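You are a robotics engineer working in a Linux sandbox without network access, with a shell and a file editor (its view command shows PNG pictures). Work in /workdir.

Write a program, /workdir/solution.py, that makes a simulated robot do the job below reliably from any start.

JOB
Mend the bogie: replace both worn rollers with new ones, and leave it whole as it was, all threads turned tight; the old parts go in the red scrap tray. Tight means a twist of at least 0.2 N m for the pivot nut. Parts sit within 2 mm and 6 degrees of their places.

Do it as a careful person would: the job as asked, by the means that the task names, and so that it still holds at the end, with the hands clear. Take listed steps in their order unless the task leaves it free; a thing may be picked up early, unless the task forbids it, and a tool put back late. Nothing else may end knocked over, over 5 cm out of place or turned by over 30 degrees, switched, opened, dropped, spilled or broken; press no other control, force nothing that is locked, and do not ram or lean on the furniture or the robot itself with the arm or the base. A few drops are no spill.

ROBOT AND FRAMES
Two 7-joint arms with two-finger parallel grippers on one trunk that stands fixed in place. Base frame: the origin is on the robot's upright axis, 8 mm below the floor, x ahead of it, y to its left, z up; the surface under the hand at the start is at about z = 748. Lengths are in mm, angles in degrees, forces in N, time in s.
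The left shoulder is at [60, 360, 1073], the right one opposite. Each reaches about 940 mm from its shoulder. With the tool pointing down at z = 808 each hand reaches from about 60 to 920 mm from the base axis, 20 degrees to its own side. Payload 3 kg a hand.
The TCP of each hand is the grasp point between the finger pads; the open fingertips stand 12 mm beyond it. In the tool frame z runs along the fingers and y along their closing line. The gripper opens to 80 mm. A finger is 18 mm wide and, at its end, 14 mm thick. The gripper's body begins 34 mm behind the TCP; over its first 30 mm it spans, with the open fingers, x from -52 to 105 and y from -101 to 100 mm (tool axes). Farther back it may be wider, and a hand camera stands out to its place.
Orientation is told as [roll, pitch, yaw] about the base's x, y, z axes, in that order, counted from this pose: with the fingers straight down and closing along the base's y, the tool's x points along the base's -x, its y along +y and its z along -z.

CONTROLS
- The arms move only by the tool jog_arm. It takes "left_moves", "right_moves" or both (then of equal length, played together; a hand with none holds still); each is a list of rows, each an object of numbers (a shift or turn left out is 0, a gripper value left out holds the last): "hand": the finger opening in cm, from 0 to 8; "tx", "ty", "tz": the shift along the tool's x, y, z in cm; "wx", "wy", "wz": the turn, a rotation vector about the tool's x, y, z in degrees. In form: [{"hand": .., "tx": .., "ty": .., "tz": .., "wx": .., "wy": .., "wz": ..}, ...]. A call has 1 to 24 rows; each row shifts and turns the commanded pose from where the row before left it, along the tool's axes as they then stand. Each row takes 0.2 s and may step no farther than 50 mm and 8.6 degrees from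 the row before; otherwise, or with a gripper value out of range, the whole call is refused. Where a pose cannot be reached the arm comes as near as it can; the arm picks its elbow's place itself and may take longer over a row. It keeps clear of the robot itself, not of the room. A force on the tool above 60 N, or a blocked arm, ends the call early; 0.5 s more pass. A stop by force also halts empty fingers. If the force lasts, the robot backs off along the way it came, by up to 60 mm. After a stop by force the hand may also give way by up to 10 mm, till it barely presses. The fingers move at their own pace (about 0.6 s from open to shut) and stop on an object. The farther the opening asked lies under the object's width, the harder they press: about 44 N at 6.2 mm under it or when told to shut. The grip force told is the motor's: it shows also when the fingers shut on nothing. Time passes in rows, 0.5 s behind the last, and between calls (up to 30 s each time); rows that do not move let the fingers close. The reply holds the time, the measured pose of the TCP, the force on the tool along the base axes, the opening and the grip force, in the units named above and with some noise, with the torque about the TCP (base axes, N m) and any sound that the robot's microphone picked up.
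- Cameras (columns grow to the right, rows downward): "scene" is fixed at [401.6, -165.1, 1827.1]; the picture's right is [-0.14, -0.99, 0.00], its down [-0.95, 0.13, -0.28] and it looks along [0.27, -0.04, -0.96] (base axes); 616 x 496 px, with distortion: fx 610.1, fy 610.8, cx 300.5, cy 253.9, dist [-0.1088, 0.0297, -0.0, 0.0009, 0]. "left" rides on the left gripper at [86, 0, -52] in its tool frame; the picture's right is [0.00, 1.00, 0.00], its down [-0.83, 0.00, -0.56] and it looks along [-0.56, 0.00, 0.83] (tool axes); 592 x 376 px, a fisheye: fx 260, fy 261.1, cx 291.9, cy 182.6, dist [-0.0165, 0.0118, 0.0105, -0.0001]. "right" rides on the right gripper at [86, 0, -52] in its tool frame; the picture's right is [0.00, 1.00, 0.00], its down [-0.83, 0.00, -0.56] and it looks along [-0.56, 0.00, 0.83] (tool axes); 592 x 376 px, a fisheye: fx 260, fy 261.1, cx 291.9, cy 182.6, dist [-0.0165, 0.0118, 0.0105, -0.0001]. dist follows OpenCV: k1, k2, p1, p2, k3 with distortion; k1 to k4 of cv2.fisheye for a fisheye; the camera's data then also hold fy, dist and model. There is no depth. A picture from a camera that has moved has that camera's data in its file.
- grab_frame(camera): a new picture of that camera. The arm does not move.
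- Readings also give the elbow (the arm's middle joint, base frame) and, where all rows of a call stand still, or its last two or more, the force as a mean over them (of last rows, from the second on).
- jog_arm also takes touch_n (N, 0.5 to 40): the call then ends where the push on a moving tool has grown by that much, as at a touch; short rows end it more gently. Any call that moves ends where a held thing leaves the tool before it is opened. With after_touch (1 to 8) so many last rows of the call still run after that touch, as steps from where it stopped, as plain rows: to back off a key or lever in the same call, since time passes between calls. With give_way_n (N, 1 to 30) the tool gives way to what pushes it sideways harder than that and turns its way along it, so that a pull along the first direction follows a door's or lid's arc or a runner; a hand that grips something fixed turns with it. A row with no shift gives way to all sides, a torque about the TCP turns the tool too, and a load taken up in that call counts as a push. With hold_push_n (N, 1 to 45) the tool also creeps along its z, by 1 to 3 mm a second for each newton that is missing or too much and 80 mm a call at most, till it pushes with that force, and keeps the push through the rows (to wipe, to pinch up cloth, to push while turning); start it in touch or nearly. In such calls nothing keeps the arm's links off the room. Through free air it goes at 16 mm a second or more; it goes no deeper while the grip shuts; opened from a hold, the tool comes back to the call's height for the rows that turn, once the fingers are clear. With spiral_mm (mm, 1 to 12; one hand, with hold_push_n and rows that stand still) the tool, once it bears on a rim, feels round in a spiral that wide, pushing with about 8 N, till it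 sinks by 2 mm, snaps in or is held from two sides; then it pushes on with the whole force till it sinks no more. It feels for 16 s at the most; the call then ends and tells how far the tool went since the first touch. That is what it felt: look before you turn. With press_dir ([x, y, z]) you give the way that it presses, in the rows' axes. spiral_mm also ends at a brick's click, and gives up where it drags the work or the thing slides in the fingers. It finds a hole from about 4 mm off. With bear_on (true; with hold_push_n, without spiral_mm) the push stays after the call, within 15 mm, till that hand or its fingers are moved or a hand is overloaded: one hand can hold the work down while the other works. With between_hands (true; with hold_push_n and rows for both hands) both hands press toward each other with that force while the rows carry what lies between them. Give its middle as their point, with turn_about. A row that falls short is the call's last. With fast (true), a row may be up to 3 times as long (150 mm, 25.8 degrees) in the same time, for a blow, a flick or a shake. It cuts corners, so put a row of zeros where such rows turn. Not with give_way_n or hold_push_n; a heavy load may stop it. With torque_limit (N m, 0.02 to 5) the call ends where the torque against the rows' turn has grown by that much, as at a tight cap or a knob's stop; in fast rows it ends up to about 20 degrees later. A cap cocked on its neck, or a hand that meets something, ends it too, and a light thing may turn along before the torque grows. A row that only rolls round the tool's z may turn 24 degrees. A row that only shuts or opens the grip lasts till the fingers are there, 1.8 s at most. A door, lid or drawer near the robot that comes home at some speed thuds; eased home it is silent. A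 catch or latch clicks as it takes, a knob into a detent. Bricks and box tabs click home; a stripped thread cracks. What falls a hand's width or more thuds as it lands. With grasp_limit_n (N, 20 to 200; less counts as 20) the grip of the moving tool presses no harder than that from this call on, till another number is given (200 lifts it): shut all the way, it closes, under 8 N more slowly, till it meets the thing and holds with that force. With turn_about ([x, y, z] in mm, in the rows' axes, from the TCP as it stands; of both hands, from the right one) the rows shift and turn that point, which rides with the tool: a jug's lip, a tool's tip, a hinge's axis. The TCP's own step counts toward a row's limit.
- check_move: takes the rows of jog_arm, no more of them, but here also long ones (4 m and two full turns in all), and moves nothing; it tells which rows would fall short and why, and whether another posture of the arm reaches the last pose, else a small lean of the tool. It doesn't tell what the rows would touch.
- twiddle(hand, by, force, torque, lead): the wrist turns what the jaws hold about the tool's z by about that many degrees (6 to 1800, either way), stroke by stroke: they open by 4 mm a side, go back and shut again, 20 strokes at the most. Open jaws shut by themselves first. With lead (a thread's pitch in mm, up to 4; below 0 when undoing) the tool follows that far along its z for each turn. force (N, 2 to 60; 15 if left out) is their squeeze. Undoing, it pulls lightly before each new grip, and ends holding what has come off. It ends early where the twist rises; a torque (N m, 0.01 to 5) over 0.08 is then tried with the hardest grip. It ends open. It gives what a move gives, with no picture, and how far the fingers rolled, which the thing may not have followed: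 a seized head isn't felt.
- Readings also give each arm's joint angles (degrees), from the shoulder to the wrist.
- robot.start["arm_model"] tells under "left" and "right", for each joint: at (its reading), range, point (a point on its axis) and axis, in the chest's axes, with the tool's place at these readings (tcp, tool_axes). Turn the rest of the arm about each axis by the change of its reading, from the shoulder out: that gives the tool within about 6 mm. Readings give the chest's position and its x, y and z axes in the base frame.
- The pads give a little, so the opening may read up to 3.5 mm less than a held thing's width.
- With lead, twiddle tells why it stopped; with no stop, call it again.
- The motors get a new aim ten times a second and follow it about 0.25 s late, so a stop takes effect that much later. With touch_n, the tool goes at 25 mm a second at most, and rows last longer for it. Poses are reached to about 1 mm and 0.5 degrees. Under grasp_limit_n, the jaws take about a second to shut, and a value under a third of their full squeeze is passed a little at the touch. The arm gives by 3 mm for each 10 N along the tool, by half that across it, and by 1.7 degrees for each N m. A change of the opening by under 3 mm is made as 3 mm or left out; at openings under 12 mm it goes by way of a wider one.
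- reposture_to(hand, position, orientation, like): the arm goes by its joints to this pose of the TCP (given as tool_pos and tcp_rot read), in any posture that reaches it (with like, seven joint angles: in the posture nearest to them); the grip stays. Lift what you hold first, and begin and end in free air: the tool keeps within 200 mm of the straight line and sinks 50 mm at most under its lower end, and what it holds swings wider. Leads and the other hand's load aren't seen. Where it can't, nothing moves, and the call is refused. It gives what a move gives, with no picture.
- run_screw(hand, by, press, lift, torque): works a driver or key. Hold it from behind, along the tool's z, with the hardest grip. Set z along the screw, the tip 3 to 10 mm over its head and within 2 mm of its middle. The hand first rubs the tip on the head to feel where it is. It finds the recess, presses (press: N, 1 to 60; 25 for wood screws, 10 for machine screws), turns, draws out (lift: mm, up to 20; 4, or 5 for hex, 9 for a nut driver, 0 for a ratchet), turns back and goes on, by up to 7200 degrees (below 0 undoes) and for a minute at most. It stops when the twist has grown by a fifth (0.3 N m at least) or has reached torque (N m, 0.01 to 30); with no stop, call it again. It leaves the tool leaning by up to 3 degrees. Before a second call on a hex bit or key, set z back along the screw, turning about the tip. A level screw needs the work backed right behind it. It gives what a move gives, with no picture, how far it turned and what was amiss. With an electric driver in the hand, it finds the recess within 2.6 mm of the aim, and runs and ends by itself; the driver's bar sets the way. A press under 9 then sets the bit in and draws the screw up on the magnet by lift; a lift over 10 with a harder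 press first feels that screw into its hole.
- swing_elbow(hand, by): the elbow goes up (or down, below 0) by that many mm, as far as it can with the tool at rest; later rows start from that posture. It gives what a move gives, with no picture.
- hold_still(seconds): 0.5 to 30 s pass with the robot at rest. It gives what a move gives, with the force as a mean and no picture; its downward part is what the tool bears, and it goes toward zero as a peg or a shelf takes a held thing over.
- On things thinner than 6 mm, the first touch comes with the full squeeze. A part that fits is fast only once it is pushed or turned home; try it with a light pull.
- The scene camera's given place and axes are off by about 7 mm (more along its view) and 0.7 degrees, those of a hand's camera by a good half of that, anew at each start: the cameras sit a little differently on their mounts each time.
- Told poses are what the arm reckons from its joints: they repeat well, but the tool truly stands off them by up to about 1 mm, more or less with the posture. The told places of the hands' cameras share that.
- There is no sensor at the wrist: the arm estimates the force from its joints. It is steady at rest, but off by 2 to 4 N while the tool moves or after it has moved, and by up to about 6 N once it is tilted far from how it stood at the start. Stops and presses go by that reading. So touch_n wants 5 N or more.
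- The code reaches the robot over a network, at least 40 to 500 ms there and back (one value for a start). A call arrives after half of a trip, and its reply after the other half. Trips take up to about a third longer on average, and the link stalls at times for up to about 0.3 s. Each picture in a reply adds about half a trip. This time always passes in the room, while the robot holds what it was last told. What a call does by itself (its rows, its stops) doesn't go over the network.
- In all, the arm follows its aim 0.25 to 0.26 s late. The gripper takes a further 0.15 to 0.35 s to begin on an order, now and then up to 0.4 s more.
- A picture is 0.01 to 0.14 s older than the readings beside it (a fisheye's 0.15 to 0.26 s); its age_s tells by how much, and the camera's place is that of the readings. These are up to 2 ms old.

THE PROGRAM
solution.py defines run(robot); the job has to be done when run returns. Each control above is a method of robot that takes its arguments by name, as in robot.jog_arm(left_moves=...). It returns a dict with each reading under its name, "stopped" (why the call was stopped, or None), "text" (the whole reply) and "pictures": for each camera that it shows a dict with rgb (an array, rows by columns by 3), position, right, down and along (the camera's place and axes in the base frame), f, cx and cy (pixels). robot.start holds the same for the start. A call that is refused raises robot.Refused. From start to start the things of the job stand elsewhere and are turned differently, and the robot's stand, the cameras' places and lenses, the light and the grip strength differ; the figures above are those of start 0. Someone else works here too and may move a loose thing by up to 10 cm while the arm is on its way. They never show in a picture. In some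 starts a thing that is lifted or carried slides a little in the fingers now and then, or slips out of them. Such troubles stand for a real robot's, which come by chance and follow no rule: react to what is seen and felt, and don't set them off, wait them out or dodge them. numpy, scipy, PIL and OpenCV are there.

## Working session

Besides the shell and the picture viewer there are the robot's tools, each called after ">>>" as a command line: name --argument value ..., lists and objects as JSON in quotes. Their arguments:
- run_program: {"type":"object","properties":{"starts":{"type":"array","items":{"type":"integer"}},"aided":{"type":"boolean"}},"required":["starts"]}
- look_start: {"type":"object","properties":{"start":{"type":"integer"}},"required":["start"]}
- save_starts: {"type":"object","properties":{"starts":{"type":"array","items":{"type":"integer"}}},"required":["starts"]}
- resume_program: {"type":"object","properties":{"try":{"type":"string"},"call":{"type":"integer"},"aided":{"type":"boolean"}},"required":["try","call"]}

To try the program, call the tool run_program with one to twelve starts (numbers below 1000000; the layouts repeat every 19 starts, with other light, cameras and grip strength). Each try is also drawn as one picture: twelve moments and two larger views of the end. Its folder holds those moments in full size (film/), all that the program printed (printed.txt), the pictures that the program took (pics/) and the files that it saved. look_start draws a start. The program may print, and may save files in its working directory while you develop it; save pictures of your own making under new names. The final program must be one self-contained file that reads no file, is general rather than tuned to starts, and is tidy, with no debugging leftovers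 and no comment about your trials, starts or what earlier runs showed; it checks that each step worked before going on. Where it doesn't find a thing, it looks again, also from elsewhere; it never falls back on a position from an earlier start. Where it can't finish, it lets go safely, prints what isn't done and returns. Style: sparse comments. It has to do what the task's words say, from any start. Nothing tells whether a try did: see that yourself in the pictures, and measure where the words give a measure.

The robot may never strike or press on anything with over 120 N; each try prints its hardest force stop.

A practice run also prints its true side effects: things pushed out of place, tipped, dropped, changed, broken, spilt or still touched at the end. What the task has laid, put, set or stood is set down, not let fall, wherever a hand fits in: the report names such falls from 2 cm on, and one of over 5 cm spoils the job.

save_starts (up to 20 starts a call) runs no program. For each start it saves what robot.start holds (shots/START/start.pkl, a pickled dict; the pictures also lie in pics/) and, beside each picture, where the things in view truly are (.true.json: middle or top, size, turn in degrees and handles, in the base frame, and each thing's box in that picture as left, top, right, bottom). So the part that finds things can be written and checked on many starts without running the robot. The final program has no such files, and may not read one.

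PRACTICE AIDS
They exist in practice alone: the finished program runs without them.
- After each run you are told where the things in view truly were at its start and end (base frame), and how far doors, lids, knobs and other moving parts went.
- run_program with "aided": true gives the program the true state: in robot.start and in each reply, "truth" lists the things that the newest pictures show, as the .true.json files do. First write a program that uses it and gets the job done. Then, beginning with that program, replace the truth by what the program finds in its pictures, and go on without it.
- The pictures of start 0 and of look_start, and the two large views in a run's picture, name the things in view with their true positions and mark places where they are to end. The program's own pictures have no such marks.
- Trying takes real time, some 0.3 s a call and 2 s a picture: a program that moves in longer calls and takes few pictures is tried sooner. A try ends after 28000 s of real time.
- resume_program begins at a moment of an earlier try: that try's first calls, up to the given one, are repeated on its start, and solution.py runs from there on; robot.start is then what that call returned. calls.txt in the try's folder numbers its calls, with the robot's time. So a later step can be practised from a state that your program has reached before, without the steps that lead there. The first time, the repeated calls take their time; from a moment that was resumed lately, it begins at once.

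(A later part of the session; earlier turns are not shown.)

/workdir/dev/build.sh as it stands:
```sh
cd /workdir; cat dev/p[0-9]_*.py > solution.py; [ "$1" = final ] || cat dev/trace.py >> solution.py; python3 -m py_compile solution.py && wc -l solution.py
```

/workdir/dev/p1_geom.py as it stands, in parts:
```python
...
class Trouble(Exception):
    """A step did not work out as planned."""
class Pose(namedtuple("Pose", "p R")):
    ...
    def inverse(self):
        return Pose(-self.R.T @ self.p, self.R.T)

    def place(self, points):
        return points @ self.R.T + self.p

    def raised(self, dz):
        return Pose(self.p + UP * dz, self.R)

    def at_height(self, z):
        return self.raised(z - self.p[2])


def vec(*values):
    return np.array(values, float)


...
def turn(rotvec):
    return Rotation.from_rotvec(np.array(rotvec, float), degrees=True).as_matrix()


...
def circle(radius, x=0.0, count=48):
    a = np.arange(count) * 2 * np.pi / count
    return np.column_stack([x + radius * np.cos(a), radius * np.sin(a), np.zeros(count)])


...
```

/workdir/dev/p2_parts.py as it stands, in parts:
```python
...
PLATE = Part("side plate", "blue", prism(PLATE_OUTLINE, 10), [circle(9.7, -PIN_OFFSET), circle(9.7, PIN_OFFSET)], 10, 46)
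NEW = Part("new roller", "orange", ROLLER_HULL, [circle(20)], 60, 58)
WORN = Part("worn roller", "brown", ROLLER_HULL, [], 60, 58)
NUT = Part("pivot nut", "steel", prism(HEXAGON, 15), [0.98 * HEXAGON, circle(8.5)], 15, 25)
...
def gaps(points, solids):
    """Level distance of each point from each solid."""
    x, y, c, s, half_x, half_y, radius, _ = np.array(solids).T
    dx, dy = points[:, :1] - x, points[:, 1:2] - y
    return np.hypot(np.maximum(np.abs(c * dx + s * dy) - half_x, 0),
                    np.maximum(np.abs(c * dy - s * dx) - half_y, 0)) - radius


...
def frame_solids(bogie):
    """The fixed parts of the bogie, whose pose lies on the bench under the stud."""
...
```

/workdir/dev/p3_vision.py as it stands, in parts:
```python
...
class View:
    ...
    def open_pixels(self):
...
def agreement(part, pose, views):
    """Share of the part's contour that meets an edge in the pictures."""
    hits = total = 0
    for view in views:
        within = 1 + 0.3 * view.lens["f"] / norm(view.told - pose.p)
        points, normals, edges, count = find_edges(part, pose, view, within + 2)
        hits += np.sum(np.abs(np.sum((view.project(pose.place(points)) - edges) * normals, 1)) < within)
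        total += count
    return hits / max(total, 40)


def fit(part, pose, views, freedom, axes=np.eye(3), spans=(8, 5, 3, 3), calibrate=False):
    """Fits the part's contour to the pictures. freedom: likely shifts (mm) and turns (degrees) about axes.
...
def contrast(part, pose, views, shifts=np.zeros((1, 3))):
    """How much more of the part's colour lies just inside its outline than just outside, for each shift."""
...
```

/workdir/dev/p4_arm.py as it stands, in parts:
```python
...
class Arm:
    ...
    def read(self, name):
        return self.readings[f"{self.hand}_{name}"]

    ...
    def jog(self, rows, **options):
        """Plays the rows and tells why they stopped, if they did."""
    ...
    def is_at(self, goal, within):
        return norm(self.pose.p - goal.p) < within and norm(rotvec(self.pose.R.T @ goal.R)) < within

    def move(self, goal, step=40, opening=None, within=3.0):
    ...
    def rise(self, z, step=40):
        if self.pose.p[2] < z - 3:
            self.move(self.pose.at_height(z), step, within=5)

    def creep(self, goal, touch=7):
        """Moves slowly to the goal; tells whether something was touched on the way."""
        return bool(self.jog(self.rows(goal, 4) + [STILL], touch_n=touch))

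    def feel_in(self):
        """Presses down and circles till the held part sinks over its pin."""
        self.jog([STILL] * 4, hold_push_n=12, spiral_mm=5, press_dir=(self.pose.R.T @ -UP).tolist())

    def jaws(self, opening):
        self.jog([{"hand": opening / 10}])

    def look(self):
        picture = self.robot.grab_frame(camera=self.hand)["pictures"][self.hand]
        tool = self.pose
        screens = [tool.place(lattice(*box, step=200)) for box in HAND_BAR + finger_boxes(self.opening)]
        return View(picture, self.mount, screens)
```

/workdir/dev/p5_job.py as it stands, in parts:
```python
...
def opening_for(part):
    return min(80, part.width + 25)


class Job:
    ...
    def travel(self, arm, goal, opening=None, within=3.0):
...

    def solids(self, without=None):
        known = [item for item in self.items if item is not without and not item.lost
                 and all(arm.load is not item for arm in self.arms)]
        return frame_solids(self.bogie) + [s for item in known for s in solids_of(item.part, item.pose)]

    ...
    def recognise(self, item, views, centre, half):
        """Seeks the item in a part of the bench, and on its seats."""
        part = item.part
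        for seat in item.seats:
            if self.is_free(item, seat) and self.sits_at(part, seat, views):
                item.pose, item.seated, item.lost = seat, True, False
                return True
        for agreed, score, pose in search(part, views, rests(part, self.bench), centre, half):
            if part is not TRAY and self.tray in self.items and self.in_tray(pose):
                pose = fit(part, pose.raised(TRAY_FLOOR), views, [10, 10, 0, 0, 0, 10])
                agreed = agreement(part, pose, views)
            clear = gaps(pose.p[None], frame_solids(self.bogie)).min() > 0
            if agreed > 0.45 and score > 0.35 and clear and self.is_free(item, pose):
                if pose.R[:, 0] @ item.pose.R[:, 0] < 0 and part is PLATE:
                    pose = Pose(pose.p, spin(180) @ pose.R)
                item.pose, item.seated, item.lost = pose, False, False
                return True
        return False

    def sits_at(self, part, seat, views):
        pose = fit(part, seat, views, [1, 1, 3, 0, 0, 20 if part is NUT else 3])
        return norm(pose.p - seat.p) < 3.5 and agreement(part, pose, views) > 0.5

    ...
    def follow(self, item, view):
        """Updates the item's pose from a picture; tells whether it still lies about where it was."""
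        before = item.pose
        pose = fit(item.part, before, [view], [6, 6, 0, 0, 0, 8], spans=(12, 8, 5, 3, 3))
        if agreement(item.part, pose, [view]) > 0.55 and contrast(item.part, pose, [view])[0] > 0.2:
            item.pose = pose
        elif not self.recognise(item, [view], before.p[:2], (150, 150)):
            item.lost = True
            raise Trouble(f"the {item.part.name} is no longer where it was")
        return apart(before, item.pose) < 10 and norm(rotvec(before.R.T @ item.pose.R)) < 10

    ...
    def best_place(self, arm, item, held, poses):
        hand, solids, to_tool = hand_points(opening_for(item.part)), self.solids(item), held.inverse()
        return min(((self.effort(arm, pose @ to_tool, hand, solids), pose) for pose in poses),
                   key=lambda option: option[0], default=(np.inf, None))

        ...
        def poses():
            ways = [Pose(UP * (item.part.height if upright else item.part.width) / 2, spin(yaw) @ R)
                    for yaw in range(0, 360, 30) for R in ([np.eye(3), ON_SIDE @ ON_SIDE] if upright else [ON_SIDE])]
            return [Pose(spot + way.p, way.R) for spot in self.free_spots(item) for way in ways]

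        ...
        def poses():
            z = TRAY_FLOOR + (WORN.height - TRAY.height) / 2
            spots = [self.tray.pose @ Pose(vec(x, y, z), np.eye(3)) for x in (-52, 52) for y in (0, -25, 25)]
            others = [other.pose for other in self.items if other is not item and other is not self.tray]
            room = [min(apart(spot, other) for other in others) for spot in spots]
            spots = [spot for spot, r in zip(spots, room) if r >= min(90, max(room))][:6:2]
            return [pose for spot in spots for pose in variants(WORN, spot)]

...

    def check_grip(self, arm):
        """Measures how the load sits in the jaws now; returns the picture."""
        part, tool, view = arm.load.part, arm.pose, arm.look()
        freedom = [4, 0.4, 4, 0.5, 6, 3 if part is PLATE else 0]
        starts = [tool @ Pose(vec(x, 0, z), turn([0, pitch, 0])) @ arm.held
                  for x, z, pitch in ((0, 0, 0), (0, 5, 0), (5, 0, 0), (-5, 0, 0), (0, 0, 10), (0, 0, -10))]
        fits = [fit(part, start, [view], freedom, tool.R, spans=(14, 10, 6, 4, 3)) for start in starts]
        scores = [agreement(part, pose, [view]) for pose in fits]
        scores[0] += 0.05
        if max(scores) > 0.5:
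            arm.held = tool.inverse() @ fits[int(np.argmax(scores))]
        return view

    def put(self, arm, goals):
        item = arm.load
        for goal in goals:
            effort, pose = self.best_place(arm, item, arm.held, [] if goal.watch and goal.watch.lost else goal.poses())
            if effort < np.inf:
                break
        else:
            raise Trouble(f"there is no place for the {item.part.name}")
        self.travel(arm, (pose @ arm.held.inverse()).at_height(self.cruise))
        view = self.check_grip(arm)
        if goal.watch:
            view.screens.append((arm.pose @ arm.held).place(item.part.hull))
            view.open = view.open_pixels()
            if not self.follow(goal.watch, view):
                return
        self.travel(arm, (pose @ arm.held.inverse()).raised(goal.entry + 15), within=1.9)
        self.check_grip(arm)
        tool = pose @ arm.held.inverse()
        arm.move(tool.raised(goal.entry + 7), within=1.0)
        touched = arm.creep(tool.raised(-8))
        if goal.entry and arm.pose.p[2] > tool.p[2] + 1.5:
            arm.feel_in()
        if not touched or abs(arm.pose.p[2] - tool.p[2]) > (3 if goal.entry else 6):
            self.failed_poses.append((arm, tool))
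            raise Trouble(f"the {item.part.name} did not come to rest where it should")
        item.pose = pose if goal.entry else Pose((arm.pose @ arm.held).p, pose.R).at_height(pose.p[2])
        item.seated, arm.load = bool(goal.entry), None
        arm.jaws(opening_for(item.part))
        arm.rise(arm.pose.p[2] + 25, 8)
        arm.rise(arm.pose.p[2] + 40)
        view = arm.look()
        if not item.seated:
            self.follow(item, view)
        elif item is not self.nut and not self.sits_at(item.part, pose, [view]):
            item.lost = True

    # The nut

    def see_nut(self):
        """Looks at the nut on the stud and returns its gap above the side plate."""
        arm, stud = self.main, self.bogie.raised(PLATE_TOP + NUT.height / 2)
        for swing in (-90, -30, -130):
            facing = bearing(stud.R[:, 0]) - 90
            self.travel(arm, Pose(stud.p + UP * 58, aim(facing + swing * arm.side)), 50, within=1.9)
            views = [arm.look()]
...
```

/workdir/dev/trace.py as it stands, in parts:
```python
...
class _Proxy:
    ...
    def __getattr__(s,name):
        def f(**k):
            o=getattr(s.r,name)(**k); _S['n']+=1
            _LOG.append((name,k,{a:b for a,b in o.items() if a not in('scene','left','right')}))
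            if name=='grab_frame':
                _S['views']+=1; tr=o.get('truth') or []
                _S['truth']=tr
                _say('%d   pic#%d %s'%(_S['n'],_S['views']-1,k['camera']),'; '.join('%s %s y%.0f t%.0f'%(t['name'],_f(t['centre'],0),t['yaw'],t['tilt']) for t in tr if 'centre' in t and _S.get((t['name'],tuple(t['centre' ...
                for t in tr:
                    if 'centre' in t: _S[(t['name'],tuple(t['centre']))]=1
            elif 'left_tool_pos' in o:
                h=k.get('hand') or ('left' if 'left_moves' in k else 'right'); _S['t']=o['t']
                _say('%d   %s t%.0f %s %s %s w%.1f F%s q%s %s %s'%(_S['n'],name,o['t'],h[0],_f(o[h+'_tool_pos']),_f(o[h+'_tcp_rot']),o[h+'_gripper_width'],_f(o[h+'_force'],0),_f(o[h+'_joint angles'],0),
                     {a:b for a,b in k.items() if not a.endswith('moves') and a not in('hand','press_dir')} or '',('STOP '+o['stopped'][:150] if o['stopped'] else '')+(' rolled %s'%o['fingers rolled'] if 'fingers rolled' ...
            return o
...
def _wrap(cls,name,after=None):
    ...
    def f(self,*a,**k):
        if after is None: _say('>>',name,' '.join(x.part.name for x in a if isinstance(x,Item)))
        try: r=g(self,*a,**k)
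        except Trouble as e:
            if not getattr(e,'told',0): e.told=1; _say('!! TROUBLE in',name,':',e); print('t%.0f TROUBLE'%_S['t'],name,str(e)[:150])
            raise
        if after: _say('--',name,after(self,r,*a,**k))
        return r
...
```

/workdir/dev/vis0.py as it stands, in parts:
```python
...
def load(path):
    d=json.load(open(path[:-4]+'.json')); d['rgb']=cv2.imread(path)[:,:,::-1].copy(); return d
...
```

View /workdir/v/a.png

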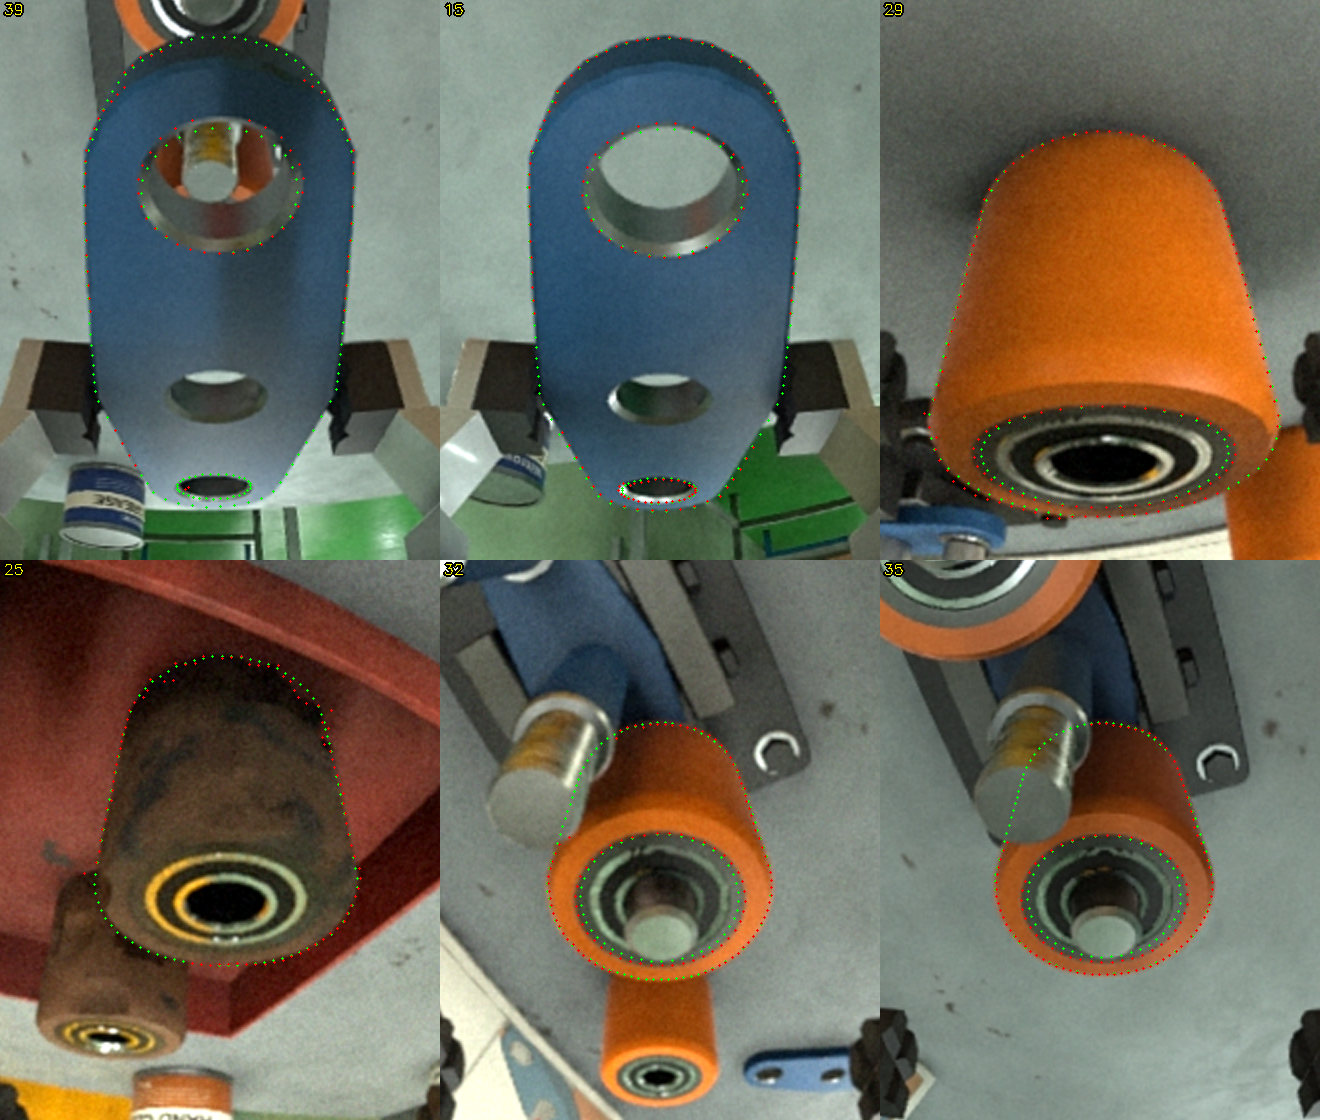

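```bash
cd /workdir; python3 - <<'E'
def sub(f,a,b):
    s=open(f).read(); assert s.count(a)==1,(f,a,s.count(a)); open(f,'w').write(s.replace(a,b))
sub('dev/p2_parts.py','[circle(20)]','[circle(21)]')
sub('dev/p3_vision.py','within = 1 + 0.3 * view.lens["f"]','within = 1 + min(part.width, 56) / 80 * view.lens["f"]')
sub('dev/p4_arm.py','self.jog([{"hand": opening / 10}])','self.jog([{"hand": min(opening, 80) / 10}])')
J='dev/p5_job.py'
sub(J,'''            clear = gaps(pose.p[None], frame_solids(self.bogie)).min() > 0
''','''            clear = gaps(pose.p[None], self.solids(item, self.tray)).min() > 0
''')
sub(J,'''    def solids(self, without=None):
        known = [item for item in self.items if item is not without and not item.lost
''','''    def solids(self, *without):
        known = [item for item in self.items if item not in without and not item.lost
''')
sub(J,'''        if agreement(item.part, pose, [view]) > 0.55 and contrast(item.part, pose, [view])[0] > 0.2:
''','''        if agreement(item.part, pose, [view]) > (0.55 if item.part is NUT else 0.4):
''')
s=open(J).read()
a=s.index('    def check_grip(self, arm):'); b=s.index('    # The nut')
s=s[:a]+'''    def check_grip(self, arm):
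        """Measures how the load sits in the jaws now; returns the picture."""
        part, tool, view = arm.load.part, arm.pose, arm.look()
        freedom = [4, 0.4, 4, 0.5, 6, 3 if part is PLATE else 0]
        slides = [(x, z, 0) for x in (0, -7, 7) for z in range(0, part.height // 2 + 1, 4 + part.height // 20)]
        starts = [tool @ Pose(vec(x, 0, z), turn([0, pitch, 0])) @ arm.held
                  for x, z, pitch in slides + [(0, -5, 0), (0, 0, 12), (0, 0, -12)]]
        fits = [fit(part, start, [view], freedom, tool.R, spans=(14, 10, 6, 4, 3)) for start in starts]
        scores = [agreement(part, pose, [view]) for pose in fits]
        scores[0] += 0.05
        if max(scores) > 0.4:
            arm.held = tool.inverse() @ fits[int(np.argmax(scores))]
        return view

    def put(self, arm, goals):
        item = arm.load
        for goal in goals:
            effort, pose = self.best_place(arm, item, arm.held, [] if goal.watch and goal.watch.lost else goal.poses())
            if effort < np.inf:
                break
        else:
            raise Trouble(f"there is no place for the {item.part.name}")
        self.travel(arm, (pose @ arm.held.inverse()).at_height(self.cruise))
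        view = self.check_grip(arm)
        if goal.watch:
            view.screens.append((arm.pose @ arm.held).place(item.part.hull))
            view.open = view.open_pixels()
            if not self.follow(goal.watch, view):
                return
        lookout = goal.entry + (45 if goal.watch else 28)
        arm.move((pose @ arm.held.inverse()).raised(lookout), within=1.9)
        self.check_grip(arm)
        tool = pose @ arm.held.inverse()
        if not arm.is_at(tool.raised(lookout), 1.0):
            arm.move(tool.raised(lookout), within=1.0)
        touched = arm.creep(tool.raised(-8))
        if goal.entry and arm.pose.p[2] > tool.p[2] + 1.5:
            arm.feel_in()
        slack = 3 if goal.entry else 6
        if abs(arm.pose.p[2] - tool.p[2]) > slack:
            self.check_grip(arm)
        if not touched or abs((arm.pose @ arm.held).p[2] - pose.p[2]) > slack:
            self.failed_poses.append((arm, tool))
            raise Trouble(f"the {item.part.name} did not come to rest where it should")
        item.pose = pose if goal.entry else Pose((arm.pose @ arm.held).p, pose.R).at_height(pose.p[2])
        item.seated, arm.load = bool(goal.entry), None
        arm.jaws(opening_for(item.part))
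        arm.rise(arm.pose.p[2] + 25, 8)
        arm.rise(arm.pose.p[2] + 40)
        view = arm.look()
        if not item.seated:
            self.follow(item, view)
        elif item is not self.nut and not self.sits_at(item.part, pose, [view]):
            item.lost = True

'''+s[b:]
open(J,'w').write(s)
T='dev/trace.py'
sub(T,"""+(' rolled %s'""","""+(' SOUND %s'%[(a,b) for a,b in o.items() if 'sound' in a or 'hear' in a or 'micro' in a] if any('sound' in a or 'hear' in a or 'micro' in a for a in o) else '')+(' rolled %s'""")
sub(T,"print('t%.0f TROUBLE'%_S['t'],name,str(e)[:150])","_S['tr']=_S.get('tr',0)+1; _S['tr']<9 and print('t%.0f TROUBLE'%_S['t'],name,str(e)[:110])")
sub(T,"o['stopped'][:150]","o['stopped'].replace('stopped in row','r').replace(' (right hand)','').replace(' (left hand)','').replace('the force on the tool changed by as much as was asked','touch').split('; the commanded')[0][:150]")
E
sh dev/build.sh; python3 - <<'E'
import pickle
L=pickle.load(open('/workdir/runs/011_start1/log.pkl','rb'))
ks=set()
for n,k,o in L: ks|=set(o)
print(ks)
E
```

```text
1194 solution.py
{'pictures', 'left_elbow', 'text', 'right_force', 'truth', 'stopped in row 13 (left hand)', 'stopped in row 15 (left hand)', 't', 'left_gripper_width', 'taken', 'stopped in row 8 (left hand)', 'right_gripper_width', 'stopped', 'right_mean force', 'left_mean force', 'fingers rolled', 'chest position', 'right_tool_pos', 'stopped in row 11 (left hand)', 'right_joint angles', 'left_gripper_force', 'left_tool_pos', 'right_tcp_rot', 'left_force', 'right_ft_torque', 'right_elbow', "right joints allow a turn about the tool's z of", "left joints allow a turn about the tool's z of", 'strokes', 'left_tcp_rot', 'left_joint angles', 'stopped in row 5 (left hand)', 'stopped in row 4 (right hand)',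 'left_ft_torque', 'the left tool went since the first touch', 'right_gripper_force', 'stopped in row 4 (left hand)', 'chest axes'}
```

>>> run_program --starts '[0,1,2,3,5,13]' --aided true

```text
start 0: the program ran to its end; ended at 712 s after 235 calls; force stops 0; side effects: none; picture: runs/012_start0/film.png
truly, at the start (base frame, mm): side plate middle [740.0, -228.0, 852.0], turned -97.0 degrees; new roller middle [660.0, -120.0, 778.0], turned -164.0 degrees; new roller middle [831.0, -90.0, 778.0], turned -111.0 degrees; pivot nut middle [740.0, -228.0, 865.0], turned -97.0 degrees; worn roller middle [745.0, -181.0, 816.0], turned -97.0 degrees; worn roller middle [734.0, -276.0, 816.0], turned -97.0 degrees; red scrap tray top [728.0, -449.0, 752.0], turned -97.0 degrees; red steel tray middle [728.0, -449.0, 766.0], turned -97.0 degrees
truly, at the end (base frame, mm): side plate middle [740.0, -228.0, 852.0], turned -97.0 degrees; new roller middle [745.0, -181.0, 816.0], turned -115.0 degrees; new roller middle [734.0, -276.0, 816.0], turned -88.0 degrees; pivot nut middle [740.0, -228.0, 865.0], turned -166.0 degrees; worn roller middle [735.0, -397.0, 782.0], turned -126.0 degrees; worn roller middle [717.0, -501.0, 782.0], turned -8.0 degrees; red scrap tray top [728.0, -449.0, 752.0], turned -97.0 degrees; red steel tray middle [728.0, -449.0, 766.0], turned -97.0 degrees
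The bogie is mended.

start 1: the program ran to its end; ended at 721 s after 263 calls; force stops 0; side effects: none; picture: runs/012_start1/film.png
truly, at the start (base frame, mm): side plate middle [756.0, 94.0, 842.0], turned -85.0 degrees; new roller middle [646.0, 251.0, 768.0], turned -109.0 degrees; new roller middle [800.0, 271.0, 768.0], turned 84.0 degrees; pivot nut middle [756.0, 94.0, 854.0], turned -85.0 degrees; worn roller middle [752.0, 142.0, 806.0], turned -85.0 degrees; worn roller middle [761.0, 46.0, 806.0], turned -85.0 degrees; red scrap tray top [792.0, -124.0, 742.0], turned -85.0 degrees
truly, at the end (base frame, mm): side plate middle [756.0, 94.0, 842.0], turned -85.0 degrees; new roller middle [752.0, 142.0, 806.0], turned -1.0 degrees; new roller middle [761.0, 47.0, 806.0], turned -5.0 degrees; pivot nut middle [756.0, 94.0, 854.0], turned -99.0 degrees; worn roller middle [788.0, -73.0, 772.0], turned -85.0 degrees; worn roller middle [796.0, -179.0, 772.0], turned -70.0 degrees; red scrap tray top [792.0, -124.0, 742.0], turned -85.0 degrees
The bogie is mended.

start 2: the program ran to its end; ended at 726 s after 274 calls; force stops 0; side effects: none; picture: runs/012_start2/film.png
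truly, at the start (base frame, mm): side plate middle [775.0, -38.0, 834.0], turned -96.0 degrees; new roller middle [699.0, 157.0, 760.0], turned 174.0 degrees; new roller middle [824.0, 199.0, 760.0], turned -71.0 degrees; pivot nut middle [775.0, -38.0, 847.0], turned -2.0 degrees; worn roller middle [781.0, 10.0, 798.0], turned -96.0 degrees; worn roller middle [770.0, -86.0, 798.0], turned -96.0 degrees; red scrap tray top [766.0, -258.0, 734.0], turned -96.0 degrees
truly, at the end (base frame, mm): side plate middle [776.0, -38.0, 834.0], turned -96.0 degrees; new roller middle [781.0, 10.0, 798.0], turned 150.0 degrees; new roller middle [770.0, -86.0, 798.0], turned -110.0 degrees; pivot nut middle [775.0, -38.0, 847.0], turned 130.0 degrees; worn roller middle [772.0, -205.0, 764.0], turned -111.0 degrees; worn roller middle [763.0, -311.0, 764.0], turned 144.0 degrees; red scrap tray top [766.0, -258.0, 734.0], turned -96.0 degrees
The bogie is mended.

start 3: the program ran to its end; ended at 2092 s after 623 calls; force stops 0; side effects: none; picture: runs/012_start3/film.png
truly, at the start (base frame, mm): side plate middle [778.0, 70.0, 841.0], turned -84.0 degrees; new roller middle [620.0, 100.0, 767.0], turned 15.0 degrees; new roller middle [671.0, 338.0, 767.0], turned 16.0 degrees; pivot nut middle [778.0, 70.0, 854.0], turned -84.0 degrees; worn roller middle [773.0, 118.0, 805.0], turned -84.0 degrees; worn roller middle [782.0, 22.0, 805.0], turned -84.0 degrees; red scrap tray top [814.0, -147.0, 741.0], turned -84.0 degrees; red steel tray middle [814.0, -147.0, 755.0], turned -84.0 degrees
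truly, at the end (base frame, mm): side plate middle [778.0, 70.0, 841.0], turned -84.0 degrees; new roller middle [620.0, 100.0, 767.0], turned 15.0 degrees; new roller middle [671.0, 338.0, 767.0], turned 16.0 degrees; pivot nut middle [778.0, 70.0, 866.0], turned 92.0 degrees; worn roller middle [773.0, 118.0, 805.0], turned -84.0 degrees; worn roller middle [782.0, 22.0, 805.0], turned -84.0 degrees; red scrap tray top [814.0, -147.0, 741.0], turned -84.0 degrees
t266 TROUBLE unscrew the pivot nut slipped out
t450 TROUBLE unscrew the nut does not come off
t693 TROUBLE unscrew the nut does not come off
t864 TROUBLE unscrew the nut does not come off
t1036 TROUBLE unscrew the nut does not come off
t1212 TROUBLE unscrew the nut does not come off
t1389 TROUBLE unscrew the nut does not come off
t1564 TROUBLE unscrew the nut does not come off
Stopped because the pivot nut could not be brought to its place (the nut does not come off). Not done: take off the nut and the side plate; put the worn rollers in the tray; fit the new rollers and the side plate; fit the nut and turn it tight.

start 5: the program ran to its end; ended at 740 s after 283 calls; force stops 0; side effects: none; picture: runs/012_start5/film.png
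truly, at the start (base frame, mm): side plate middle [762.0, -30.0, 843.0], turned -93.0 degrees; new roller middle [846.0, 232.0, 769.0], turned -14.0 degrees; new roller middle [715.0, 267.0, 769.0], turned -160.0 degrees; pivot nut middle [762.0, -30.0, 860.0], turned -172.0 degrees; worn roller middle [764.0, 18.0, 807.0], turned -93.0 degrees; worn roller middle [759.0, -78.0, 807.0], turned -93.0 degrees; red scrap tray top [766.0, -250.0, 743.0], turned -93.0 degrees; red steel tray middle [766.0, -250.0, 757.0], turned -93.0 degrees
truly, at the end (base frame, mm): side plate middle [762.0, -30.0, 843.0], turned -93.0 degrees; new roller middle [760.0, -78.0, 807.0], turned -59.0 degrees; new roller middle [764.0, 18.0, 807.0], turned 171.0 degrees; pivot nut middle [762.0, -30.0, 856.0], turned -169.0 degrees; worn roller middle [769.0, -199.0, 773.0], turned -108.0 degrees; worn roller middle [763.0, -303.0, 773.0], turned 147.0 degrees; red scrap tray top [766.0, -250.0, 743.0], turned -93.0 degrees
t469 TROUBLE put the pivot nut did not come to rest where it should
The bogie is mended.

start 13: the program ran to its end; ended at 387 s after 168 calls; force stops 0; side effects: none; picture: runs/012_start13/film.png
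truly, at the start (base frame, mm): side plate middle [768.0, -119.0, 839.0], turned -97.0 degrees; new roller middle [866.0, -32.0, 765.0], turned -17.0 degrees; new roller middle [710.0, 183.0, 765.0], turned -158.0 degrees; pivot nut middle [768.0, -119.0, 854.0], turned 64.0 degrees; worn roller middle [773.0, -71.0, 803.0], turned -97.0 degrees; worn roller middle [762.0, -167.0, 803.0], turned -97.0 degrees; red scrap tray top [757.0, -339.0, 739.0], turned -97.0 degrees; red steel tray middle [757.0, -339.0, 753.0], turned -97.0 degrees
truly, at the end (base frame, mm): side plate middle [588.0, -259.0, 740.0], turned -149.0 degrees; new roller middle [866.0, -32.0, 765.0], turned -17.0 degrees; new roller middle [773.0, -71.0, 803.0], turned 172.0 degrees; pivot nut middle [628.0, -19.0, 742.0], turned -119.0 degrees; worn roller middle [766.0, -287.0, 769.0], turned -141.0 degrees; worn roller middle [753.0, -390.0, 769.0], turned -7.0 degrees; red scrap tray top [757.0, -339.0, 739.0], turned -97.0 degrees; red steel tray middle [757.0, -339.0, 753.0], turned -97.0 degrees
t356 TROUBLE pick no hand can get at the new roller
t362 TROUBLE pick no hand can get at the new roller
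t366 TROUBLE pick no hand can get at the new roller
t368 TROUBLE pick no hand can get at the new roller
t370 TROUBLE pick no hand can get at the new roller
t372 TROUBLE pick no hand can get at the new roller
t375 TROUBLE pick no hand can get at the new roller
t377 TROUBLE pick no hand can get at the new roller
Stopped because the new roller could not be brought to its place (no hand can get at the new roller). Not done: fit the new rollers and the side plate; fit the nut and turn it tight.
```

```bash
cd /workdir; sed -n '/>> tighten/,$p' runs/012_start0/trace.txt | cut -c1-200; echo ======; grep -n -B12 -A40 'slipped out' runs/012_start3/trace.txt | cut -c1-200 | head -75
```

```text
>> tighten 
>> transfer pivot nut
>> pick pivot nut
-- best_grip right [577.0 -288.7 762.5] yaw 30 tilt 0
185   jog_arm t485 r [739.5 -228.1 947.7] [-0.2 -0.3 82.7] w71.4 F[1 0 1] q[-10 35 25 91 -16 58 -62]  
186   jog_arm t488 r [577.1 -289.8 948.5] [0.3 0.0 30.7] w50.5 F[1 1 1] q[-13 6 21 132 -3 43 -21]  
187   pic#42 right 
-- follow pivot nut True [576.5 -288.9 755.7] y30.3 l0.0 ag0.92 co0.47 ERR [-0.5 0.1 -0.3] dy0.3 tilt0
188   jog_arm t490 r [576.9 -288.8 817.2] [0.0 -0.1 30.4] w50.5 F[-0 1 1] q[-9 23 15 132 -13 26 -13]  
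189   pic#43 right 
-- follow pivot nut True [576.5 -288.8 755.7] y31.0 l0.0 ag0.83 co0.37 ERR [-0.5 0.2 -0.3] dy1.0 tilt0
190   jog_arm t492 r [576.5 -288.8 804.1] [-0.4 0.1 30.8] w50.5 F[1 0 2] q[-8 25 14 132 -15 25 -12]  
191   jog_arm t495 r [576.8 -289.2 762.5] [0.0 -0.1 31.3] w50.5 F[-1 2 3] q[-6 31 12 130 -18 20 -11] {'touch_n': 7} 
192   pic#44 right 
-- follow pivot nut True [577.8 -288.3 755.7] y28.5 l0.0 ag0.91 co-0.19 ERR [0.8 0.7 -0.3] dy-1.5 tilt0
193   jog_arm t496 r [576.8 -289.2 762.5] [0.0 -0.1 31.3] w24.3 F[-1 2 3] q[-6 31 12 130 -17 20 -11]  
194   jog_arm t497 r [576.7 -289.1 782.7] [0.0 -0.1 31.3] w24.3 F[0 2 0] q[-7 28 13 131 -16 22 -12]  
195   jog_arm t499 r [577.3 -289.7 948.9] [0.1 -0.1 31.3] w24.3 F[0 2 0] q[-13 6 20 132 -3 43 -22]  
>> put 
196   jog_arm t502 r [737.8 -228.8 946.9] [0.1 -0.2 25.3] w24.3 F[0 -0 1] q[-5 33 20 92 -12 57 -7]  
197   pic#45 right pivot nut [738 -229 940] y-156 t0
-- check_grip held [-2.1 0.1 7.1] [4.4 -179.6 -0.2] | [739.7 -227.7 939.8] y22.5 l0.2 ag0.91 co0.25 ERR [1.7 1.3 -0.2] dy-1.5 tilt0
198   jog_arm t503 r [737.6 -229.8 918.5] [0.1 -0.2 25.3] w24.3 F[0 0 0] q[-5 35 19 93 -13 54 -7]  
199   pic#46 right pivot nut [738 -230 912] y-156 t0
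-- check_grip held [-2.6 0.2 7.6] [-4.4 179.9 0.4] | [739.9 -228.4 910.9] y22.5 l0.3 ag0.94 co-0.25 ERR [1.9 1.6 -1.1] dy-1.5 tilt0
200   jog_arm t506 r [739.2 -228.7 883.7] [0.1 -0.5 25.4] w24.3 F[5 3 1] q[-4 38 18 93 -14 50 -6] {'touch_n': 7} STOP r 11: touch
201   jog_arm t508 r [739.2 -228.7 883.7] [0.1 -0.5 25.4] w50.5 F[1 1 1] q[-4 39 18 93 -14 50 -6]  
202   jog_arm t510 r [738.4 -229.6 908.8] [0.3 0.0 25.4] w50.5 F[1 0 -0] q[-5 36 18 92 -13 53 -7]  
203   jog_arm t511 r [738.4 -229.0 949.0] [0.3 -0.1 25.4] w50.5 F[2 -0 1] q[-5 33 19 91 -12 57 -8]  
204   pic#47 right pivot nut [740 -228 877] y-155 t0
205   jog_arm t514 r [739.1 -228.8 947.6] [0.1 0.2 82.1] w50.5 F[1 0 1] q[-12 35 28 91 -18 59 -61]  
206   jog_arm t515 r [739.3 -227.9 922.9] [0.2 0.2 82.6] w50.5 F[1 0 0] q[-11 37 27 91 -20 56 -60]  
207   pic#48 right 
-- see_nut gap 11.9 [739.4 -228.2 876.6] y24.8 l0.0 ag0.93 co-0.07 ERR [-0.6 -0.2 -0.4] dy-0.2 tilt0
208   jog_arm t517 r [739.6 -228.4 909.6] [-0.3 -0.2 84.8] w44.5 F[1 -1 2] q[-11 38 27 92 -20 54 -62]  
209   jog_arm t519 r [739.7 -228.2 883.8] [0.2 -0.2 84.8] w44.5 F[-0 1 1] q[-11 41 26 92 -21 52 -62] {'touch_n': 7} 
210   twiddle t586 r [739.3 -228.9 878.0] [0.0 0.2 -115.5] w38.8 F[-0 2 2] q[26 39 -18 93 15 50 118] {'by': 1800, 'force': 25, 'lead': 2, 'torque': 0.4}  rolled 1100.0
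211   jog_arm t587 r [739.3 -228.9 878.0] [0.0 0.2 -115.5] w43.7 F[0 2 2] q[26 39 -18 93 15 50 118]  
212   jog_arm t588 r [739.6 -228.7 908.2] [0.0 0.2 -115.5] w43.7 F[0 2 1] q[26 37 -18 92 14 53 118]  
>> transfer pivot nut
213   jog_arm t589 r [738.7 -229.0 948.5] [0.0 0.2 -115.5] w43.7 F[0 1 2] q[27 33 -19 91 13 57 119]  
214   jog_arm t595 r [738.9 -228.9 948.3] [-0.3 0.2 38.1] w49.8 F[1 1 1] q[6 32 6 91 -4 57 -24]  
215   jog_arm t597 r [739.2 -228.7 947.7] [-0.2 0.0 82.6] w49.8 F[-0 1 2] q[-0 33 14 91 -9 57 -66]  
216   jog_arm t598 r [739.6 -228.4 922.8] [-0.2 0.0 82.5] w49.8 F[-0 0 3] q[-0 35 14 92 -10 54 -66]  
217   pic#49 right pivot nut [740 -228 871] y-176 t0
-- see_nut gap 5.9 [739.4 -228.2 870.6] y4.7 l0.0 ag0.91 co-0.04 ERR [-0.6 -0.2 -0.4] dy0.7 tilt0
218   jog_arm t600 r [739.1 -228.6 904.8] [0.2 0.0 64.7] w43.7 F[-0 -0 3] q[2 36 10 92 -8 53 -49]  
219   jog_arm t603 r [739.2 -228.1 879.6] [0.2 0.0 64.7] w43.7 F[0 0 3] q[2 38 10 92 -8 50 -49] {'touch_n': 7} 
220   twiddle t686 r [739.7 -228.7 873.6] [-0.1 0.3 -46.9] w38.4 F[-0 1 1] q[17 39 -7 92 6 50 54] {'by': 1800, 'force': 25, 'lead': 2, 'torque': 0.4} STOP the twist at the wrist rose to the torque ask
221   jog_arm t687 r [739.7 -228.7 873.7] [-0.1 0.3 -46.9] w44.5 F[0 1 1] q[17 39 -7 92 6 50 54]  
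222   jog_arm t688 r [739.9 -228.9 903.9] [-0.1 0.3 -46.9] w44.5 F[0 1 2] q[17 36 -7 92 6 52 54]  
>> transfer pivot nut
223   jog_arm t689 r [740.0 -229.1 948.4] [-0.1 0.3 -46.9] w44.5 F[1 0 -0] q[17 32 -8 91 5 57 55]  
224   jog_arm t694 r [738.9 -228.4 947.8] [-0.1 0.0 82.9] w50.5 F[1 1 1] q[-0 33 14 91 -9 57 -67]  
225   jog_arm t695 r [739.5 -227.6 922.4] [-0.1 0.0 82.4] w50.5 F[0 3 1] q[-0 35 14 92 -10 54 -66]  
226   pic#50 right 
-- see_nut gap 0.1 [739.4 -228.2 864.8] y14.4 l0.0 ag0.85 co0.21 ERR [-0.6 -0.2 -0.2] dy-0.6 tilt0
227   jog_arm t697 r [739.8 -227.7 896.8] [0.3 0.0 74.3] w44.5 F[0 2 2] q[1 37 12 92 -9 52 -58]  
228   jog_arm t699 r [739.3 -229.0 871.5] [-0.2 0.0 74.3] w44.5 F[2 1 2] q[1 39 11 93 -10 49 -58] {'touch_n': 7} 
229   jog_arm t700 r [739.5 -228.0 871.5] [-0.2 0.0 74.3] w44.5 F[2 0 2] q[1 39 11 93 -10 49 -58]  
230   jog_arm t702 r [739.9 -228.2 871.8] [0.1 0.0 74.3] w24.3 F[4 -0 2] q[1 39 11 93 -9 49 -58]  
231   jog_arm t705 r [739.7 -228.2 872.1] [-0.1 -0.2 55.0] w27.0 F[5 1 0] q[4 39 8 93 -6 49 -40]  
232   jog_arm t706 r [739.7 -228.3 872.2] [0.1 0.0 54.5] w44.1 F[2 2 0] q[4 39 8 93 -6 49 -40]  
233   jog_arm t708 r [739.4 -228.1 901.7] [0.1 -0.1 54.5] w44.1 F[1 1 2] q[4 36 8 92 -6 52 -40]  
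-- nut_holds True
>> withdraw 
234   jog_arm t709 r [739.1 -228.0 948.4] [0.1 0.0 54.5] w44.1 F[1 1 1] q[4 32 9 91 -5 57 -40]  
235   jog_arm t712 r [480.0 -399.0 1080.1] [-0.2 0.1 0.0] w44.1 F[1 1 2] q[-6 -22 0 140 -0 62 -5]  
======
61-47   jog_arm t214 l [777.4 69.7 936.9] [0.3 -0.2 87.0] w44.5 F[1 -1 0] q[30 52 -14 59 11 70 104]  
62-48   jog_arm t220 l [777.5 69.4 936.0] [0.3 0.2 -66.1] w50.4 F[2 -1 -1] q[16 52 11 60 -9 69 -40]  
63-49   jog_arm t221 l [777.3 69.8 936.1] [-0.1 0.3 -84.7] w50.4 F[0 -1 0] q[14 52 14 60 -12 70 -58]  
64-50   jog_arm t222 l [776.9 69.3 911.5] [-0.1 -0.2 -84.6] w50.4 F[2 -0 0] q[14 53 14 61 -12 66 -58]  
65-51   pic#11 left pivot nut [778 70 864] y-93 t0
66--- see_nut gap 9.6 [777.0 69.6 862.9] y25.9 l0.0 ag0.88 co0.13 ERR [-1.0 -0.4 -1.1] dy-1.1 tilt0
67-52   jog_arm t224 l [776.9 70.0 895.7] [0.3 -0.1 -94.4] w44.5 F[3 -1 2] q[13 54 15 62 -13 64 -67]  
68-53   jog_arm t227 l [777.3 69.7 870.5] [-0.1 -0.2 -93.8] w44.5 F[1 -0 1] q[13 57 15 62 -13 63 -66] {'touch_n': 7} 
69-54   twiddle t264 l [777.1 70.3 877.2] [-0.2 0.3 86.6] w24.4 F[2 0 -2] q[30 56 -13 62 12 63 103] {'by': -1800, 'force': 45, 'lead': -2} STOP it has come off its thread and is still held rolled -540
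70-55   jog_arm t264 l [777.1 70.3 877.0] [-0.2 0.3 86.6] w24.4 F[2 0 -2] q[30 56 -13 62 12 63 103]  
71-56   jog_arm t266 l [777.1 70.4 895.8] [-0.2 0.3 86.6] w16.9 F[2 -0 -2] q[30 54 -13 62 12 65 104]  
72-57   jog_arm t266 l [777.0 70.4 898.0] [-0.2 0.3 86.6] w0.0 F[1 -0 -3] q[30 54 -13 62 12 65 104]  STOP r 1: the held thing left the tool
73:!! TROUBLE in unscrew : the pivot nut slipped out
74->> recover 
75-58   jog_arm t268 l [777.0 70.6 898.4] [-0.2 0.3 86.6] w50.2 F[1 -0 -3] q[30 54 -13 62 12 65 104]  
76-59   jog_arm t269 l [777.0 70.5 936.6] [-0.2 0.3 86.6] w50.2 F[2 -0 -2] q[30 52 -14 61 12 69 104]  
77-60   jog_arm t270 r [478.8 -399.5 1080.0] [0.0 -0.2 0.0] w80.1 F[-0 2 1] q[-8 -23 3 141 1 61 -6]  
78->> find pivot nut
79-61   jog_arm t275 l [743.3 84.0 946.8] [0.1 -10.0 -22.0] w80.1 F[2 -0 1] q[18 36 4 89 -4 46 2]  
80-62   pic#12 left pivot nut [778 70 866] y90 t0
81--- sits_at pivot nut True [776.8 69.3 864.0] y93.9 l0.0 ag0.67 co0.11 ERR [-1.2 -0.7 -2.0] dy3.9 tilt0
82--- recognise pivot nut True seated=True [777.0 69.6 865.8] y95.3 l0.0 ag0.72 co0.12 ERR [-1.0 -0.4 -0.2] dy5.3 tilt0
83->> pick pivot nut
84->> unscrew 
85-63   jog_arm t278 l [776.6 69.9 936.4] [-0.1 0.1 -84.6] w49.9 F[2 -0 -0] q[14 52 14 60 -12 70 -58]  
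86-64   jog_arm t279 l [777.1 69.3 911.7] [-0.1 0.1 -84.5] w49.9 F[1 -0 0] q[14 54 14 61 -12 67 -57]  
87-65   pic#13 left 
88--- see_nut gap 11.7 [777.0 69.6 865.0] y28.9 l0.0 ag0.87 co0.04 ERR [-1.0 -0.4 -1.0] dy-1.1 tilt0
89-66   jog_arm t281 l [777.6 70.0 897.9] [0.3 -0.3 -91.3] w43.9 F[1 -1 1] q[13 54 15 62 -13 65 -64]  
90-67   jog_arm t284 l [776.4 69.1 872.8] [-0.3 0.1 -91.4] w43.9 F[2 -1 1] q[13 57 15 61 -14 64 -64] {'touch_n': 7} 
91-68   jog_arm t285 l [777.4 70.6 872.7] [0.3 -0.3 -90.8] w43.9 F[1 -2 0] q[13 56 15 63 -14 62 -63]  
92-69   jog_arm t286 l [776.3 69.3 873.1] [-0.1 0.1 -91.3] w43.9 F[2 -1 -0] q[13 56 15 62 -14 63 -63]  
93-70   jog_arm t288 l [777.2 69.5 873.0] [-0.1 0.1 -91.2] w43.9 F[1 -2 -0] q[13 57 15 62 -14 64 -64]  
94-71   twiddle t300 l [777.1 70.2 873.1] [-0.1 0.1 -83.4] w38.2 F[2 -0 0] q[14 56 14 62 -13 63 -56] {'by': -1800, 'force': 45, 'lead': -2} STOP it turns too hard, or the strokes slip, at about 1.03 N
95-72   jog_arm t302 l [777.2 70.2 873.1] [-0.1 0.1 -83.4] w44.2 F[2 -0 0] q[14 56 14 62 -13 63 -56]  
96-73   jog_arm t303 l [777.4 70.2 903.4] [-0.1 0.1 -83.4] w44.2 F[1 -1 0] q[14 54 14 61 -12 66 -56]  
97-74   jog_arm t304 l [776.8 69.6 911.3] [-0.1 0.1 -84.4] w50.2 F[2 -0 -2] q[14 54 14 61 -12 67 -57]  
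98-75   pic#14 left 
99--- see_nut gap 11.8 [777.0 69.6 865.1] y26.6 l0.0 ag0.87 co0.05 ERR [-1.0 -0.4 -0.9] dy-1.4 tilt0
100-76   jog_arm t306 l [777.0 69.1 897.5] [-0.1 0.1 -93.5] w44.2 F[2 -1 1] q[13 55 15 61 -14 66 -66]  
101-77   jog_arm t308 l [777.0 70.0 873.5] [0.2 -0.1 -93.5] w44.2 F[2 -0 1] q[13 56 15 62 -14 63 -66] {'touch_n': 7} 
102-78   twiddle t321 l [777.2 70.3 873.7] [0.1 0.0 -84.0] w38.2 F[2 -0 0] q[14 56 14 62 -13 63 -57] {'by': -1800, 'force': 45, 'lead': -2} STOP it turns too hard, or the strokes slip, at about 1.05 N
103-79   jog_arm t323 l [777.2 70.3 873.7] [0.1 0.0 -84.0] w44.2 F[2 -0 0] q[14 56 14 62 -13 63 -57]  
104-80   jog_arm t324 l [777.4 70.6 903.8] [0.1 -0.1 -84.0] w44.2 F[2 -1 -1] q[14 54 14 62 -12 66 -57]  
105-81   jog_arm t325 l [776.4 69.5 911.3] [0.1 0.0 -84.5] w50.2 F[1 -1 -1] q[14 53 14 62 -12 66 -57]  
106-82   pic#15 left 
107--- see_nut gap 11.8 [777.0 69.6 865.1] y26.5 l0.0 ag0.88 co0.08 ERR [-1.0 -0.4 -0.9] dy-1.5 tilt0
108-83   jog_arm t327 l [777.2 69.1 897.8] [-0.1 0.0 -93.4] w44.2 F[3 0 1] q[13 55 15 61 -14 66 -66]  
109-84   jog_arm t330 l [777.2 70.1 872.2] [0.0 0.0 -93.4] w44.2 F[3 0 1] q[13 57 15 62 -14 63 -66] {'touch_n': 7} 
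110-85   twiddle t342 l [777.1 70.7 872.7] [-0.1 -0.1 -83.2] w38.5 F[2 -1 0] q[14 56 13 62 -12 63 -56] {'by': -1800, 'force': 45, 'lead': -2} STOP it turns too hard, or the strokes slip, at about 1.08
111-86   jog_arm t344 l [777.1 70.7 872.7] [-0.1 -0.1 -83.2] w44.5 F[2 -1 0] q[14 56 13 62 -12 63 -56]  
112-87   jog_arm t345 l [777.2 70.6 903.1] [-0.1 -0.1 -83.1] w44.5 F[3 -1 1] q[14 54 14 61 -12 66 -56]  
113-88   jog_arm t346 l [776.6 70.1 911.2] [0.0 -0.1 -85.0] w50.4 F[2 -2 -1] q[14 53 14 62 -12 66 -58]  
```

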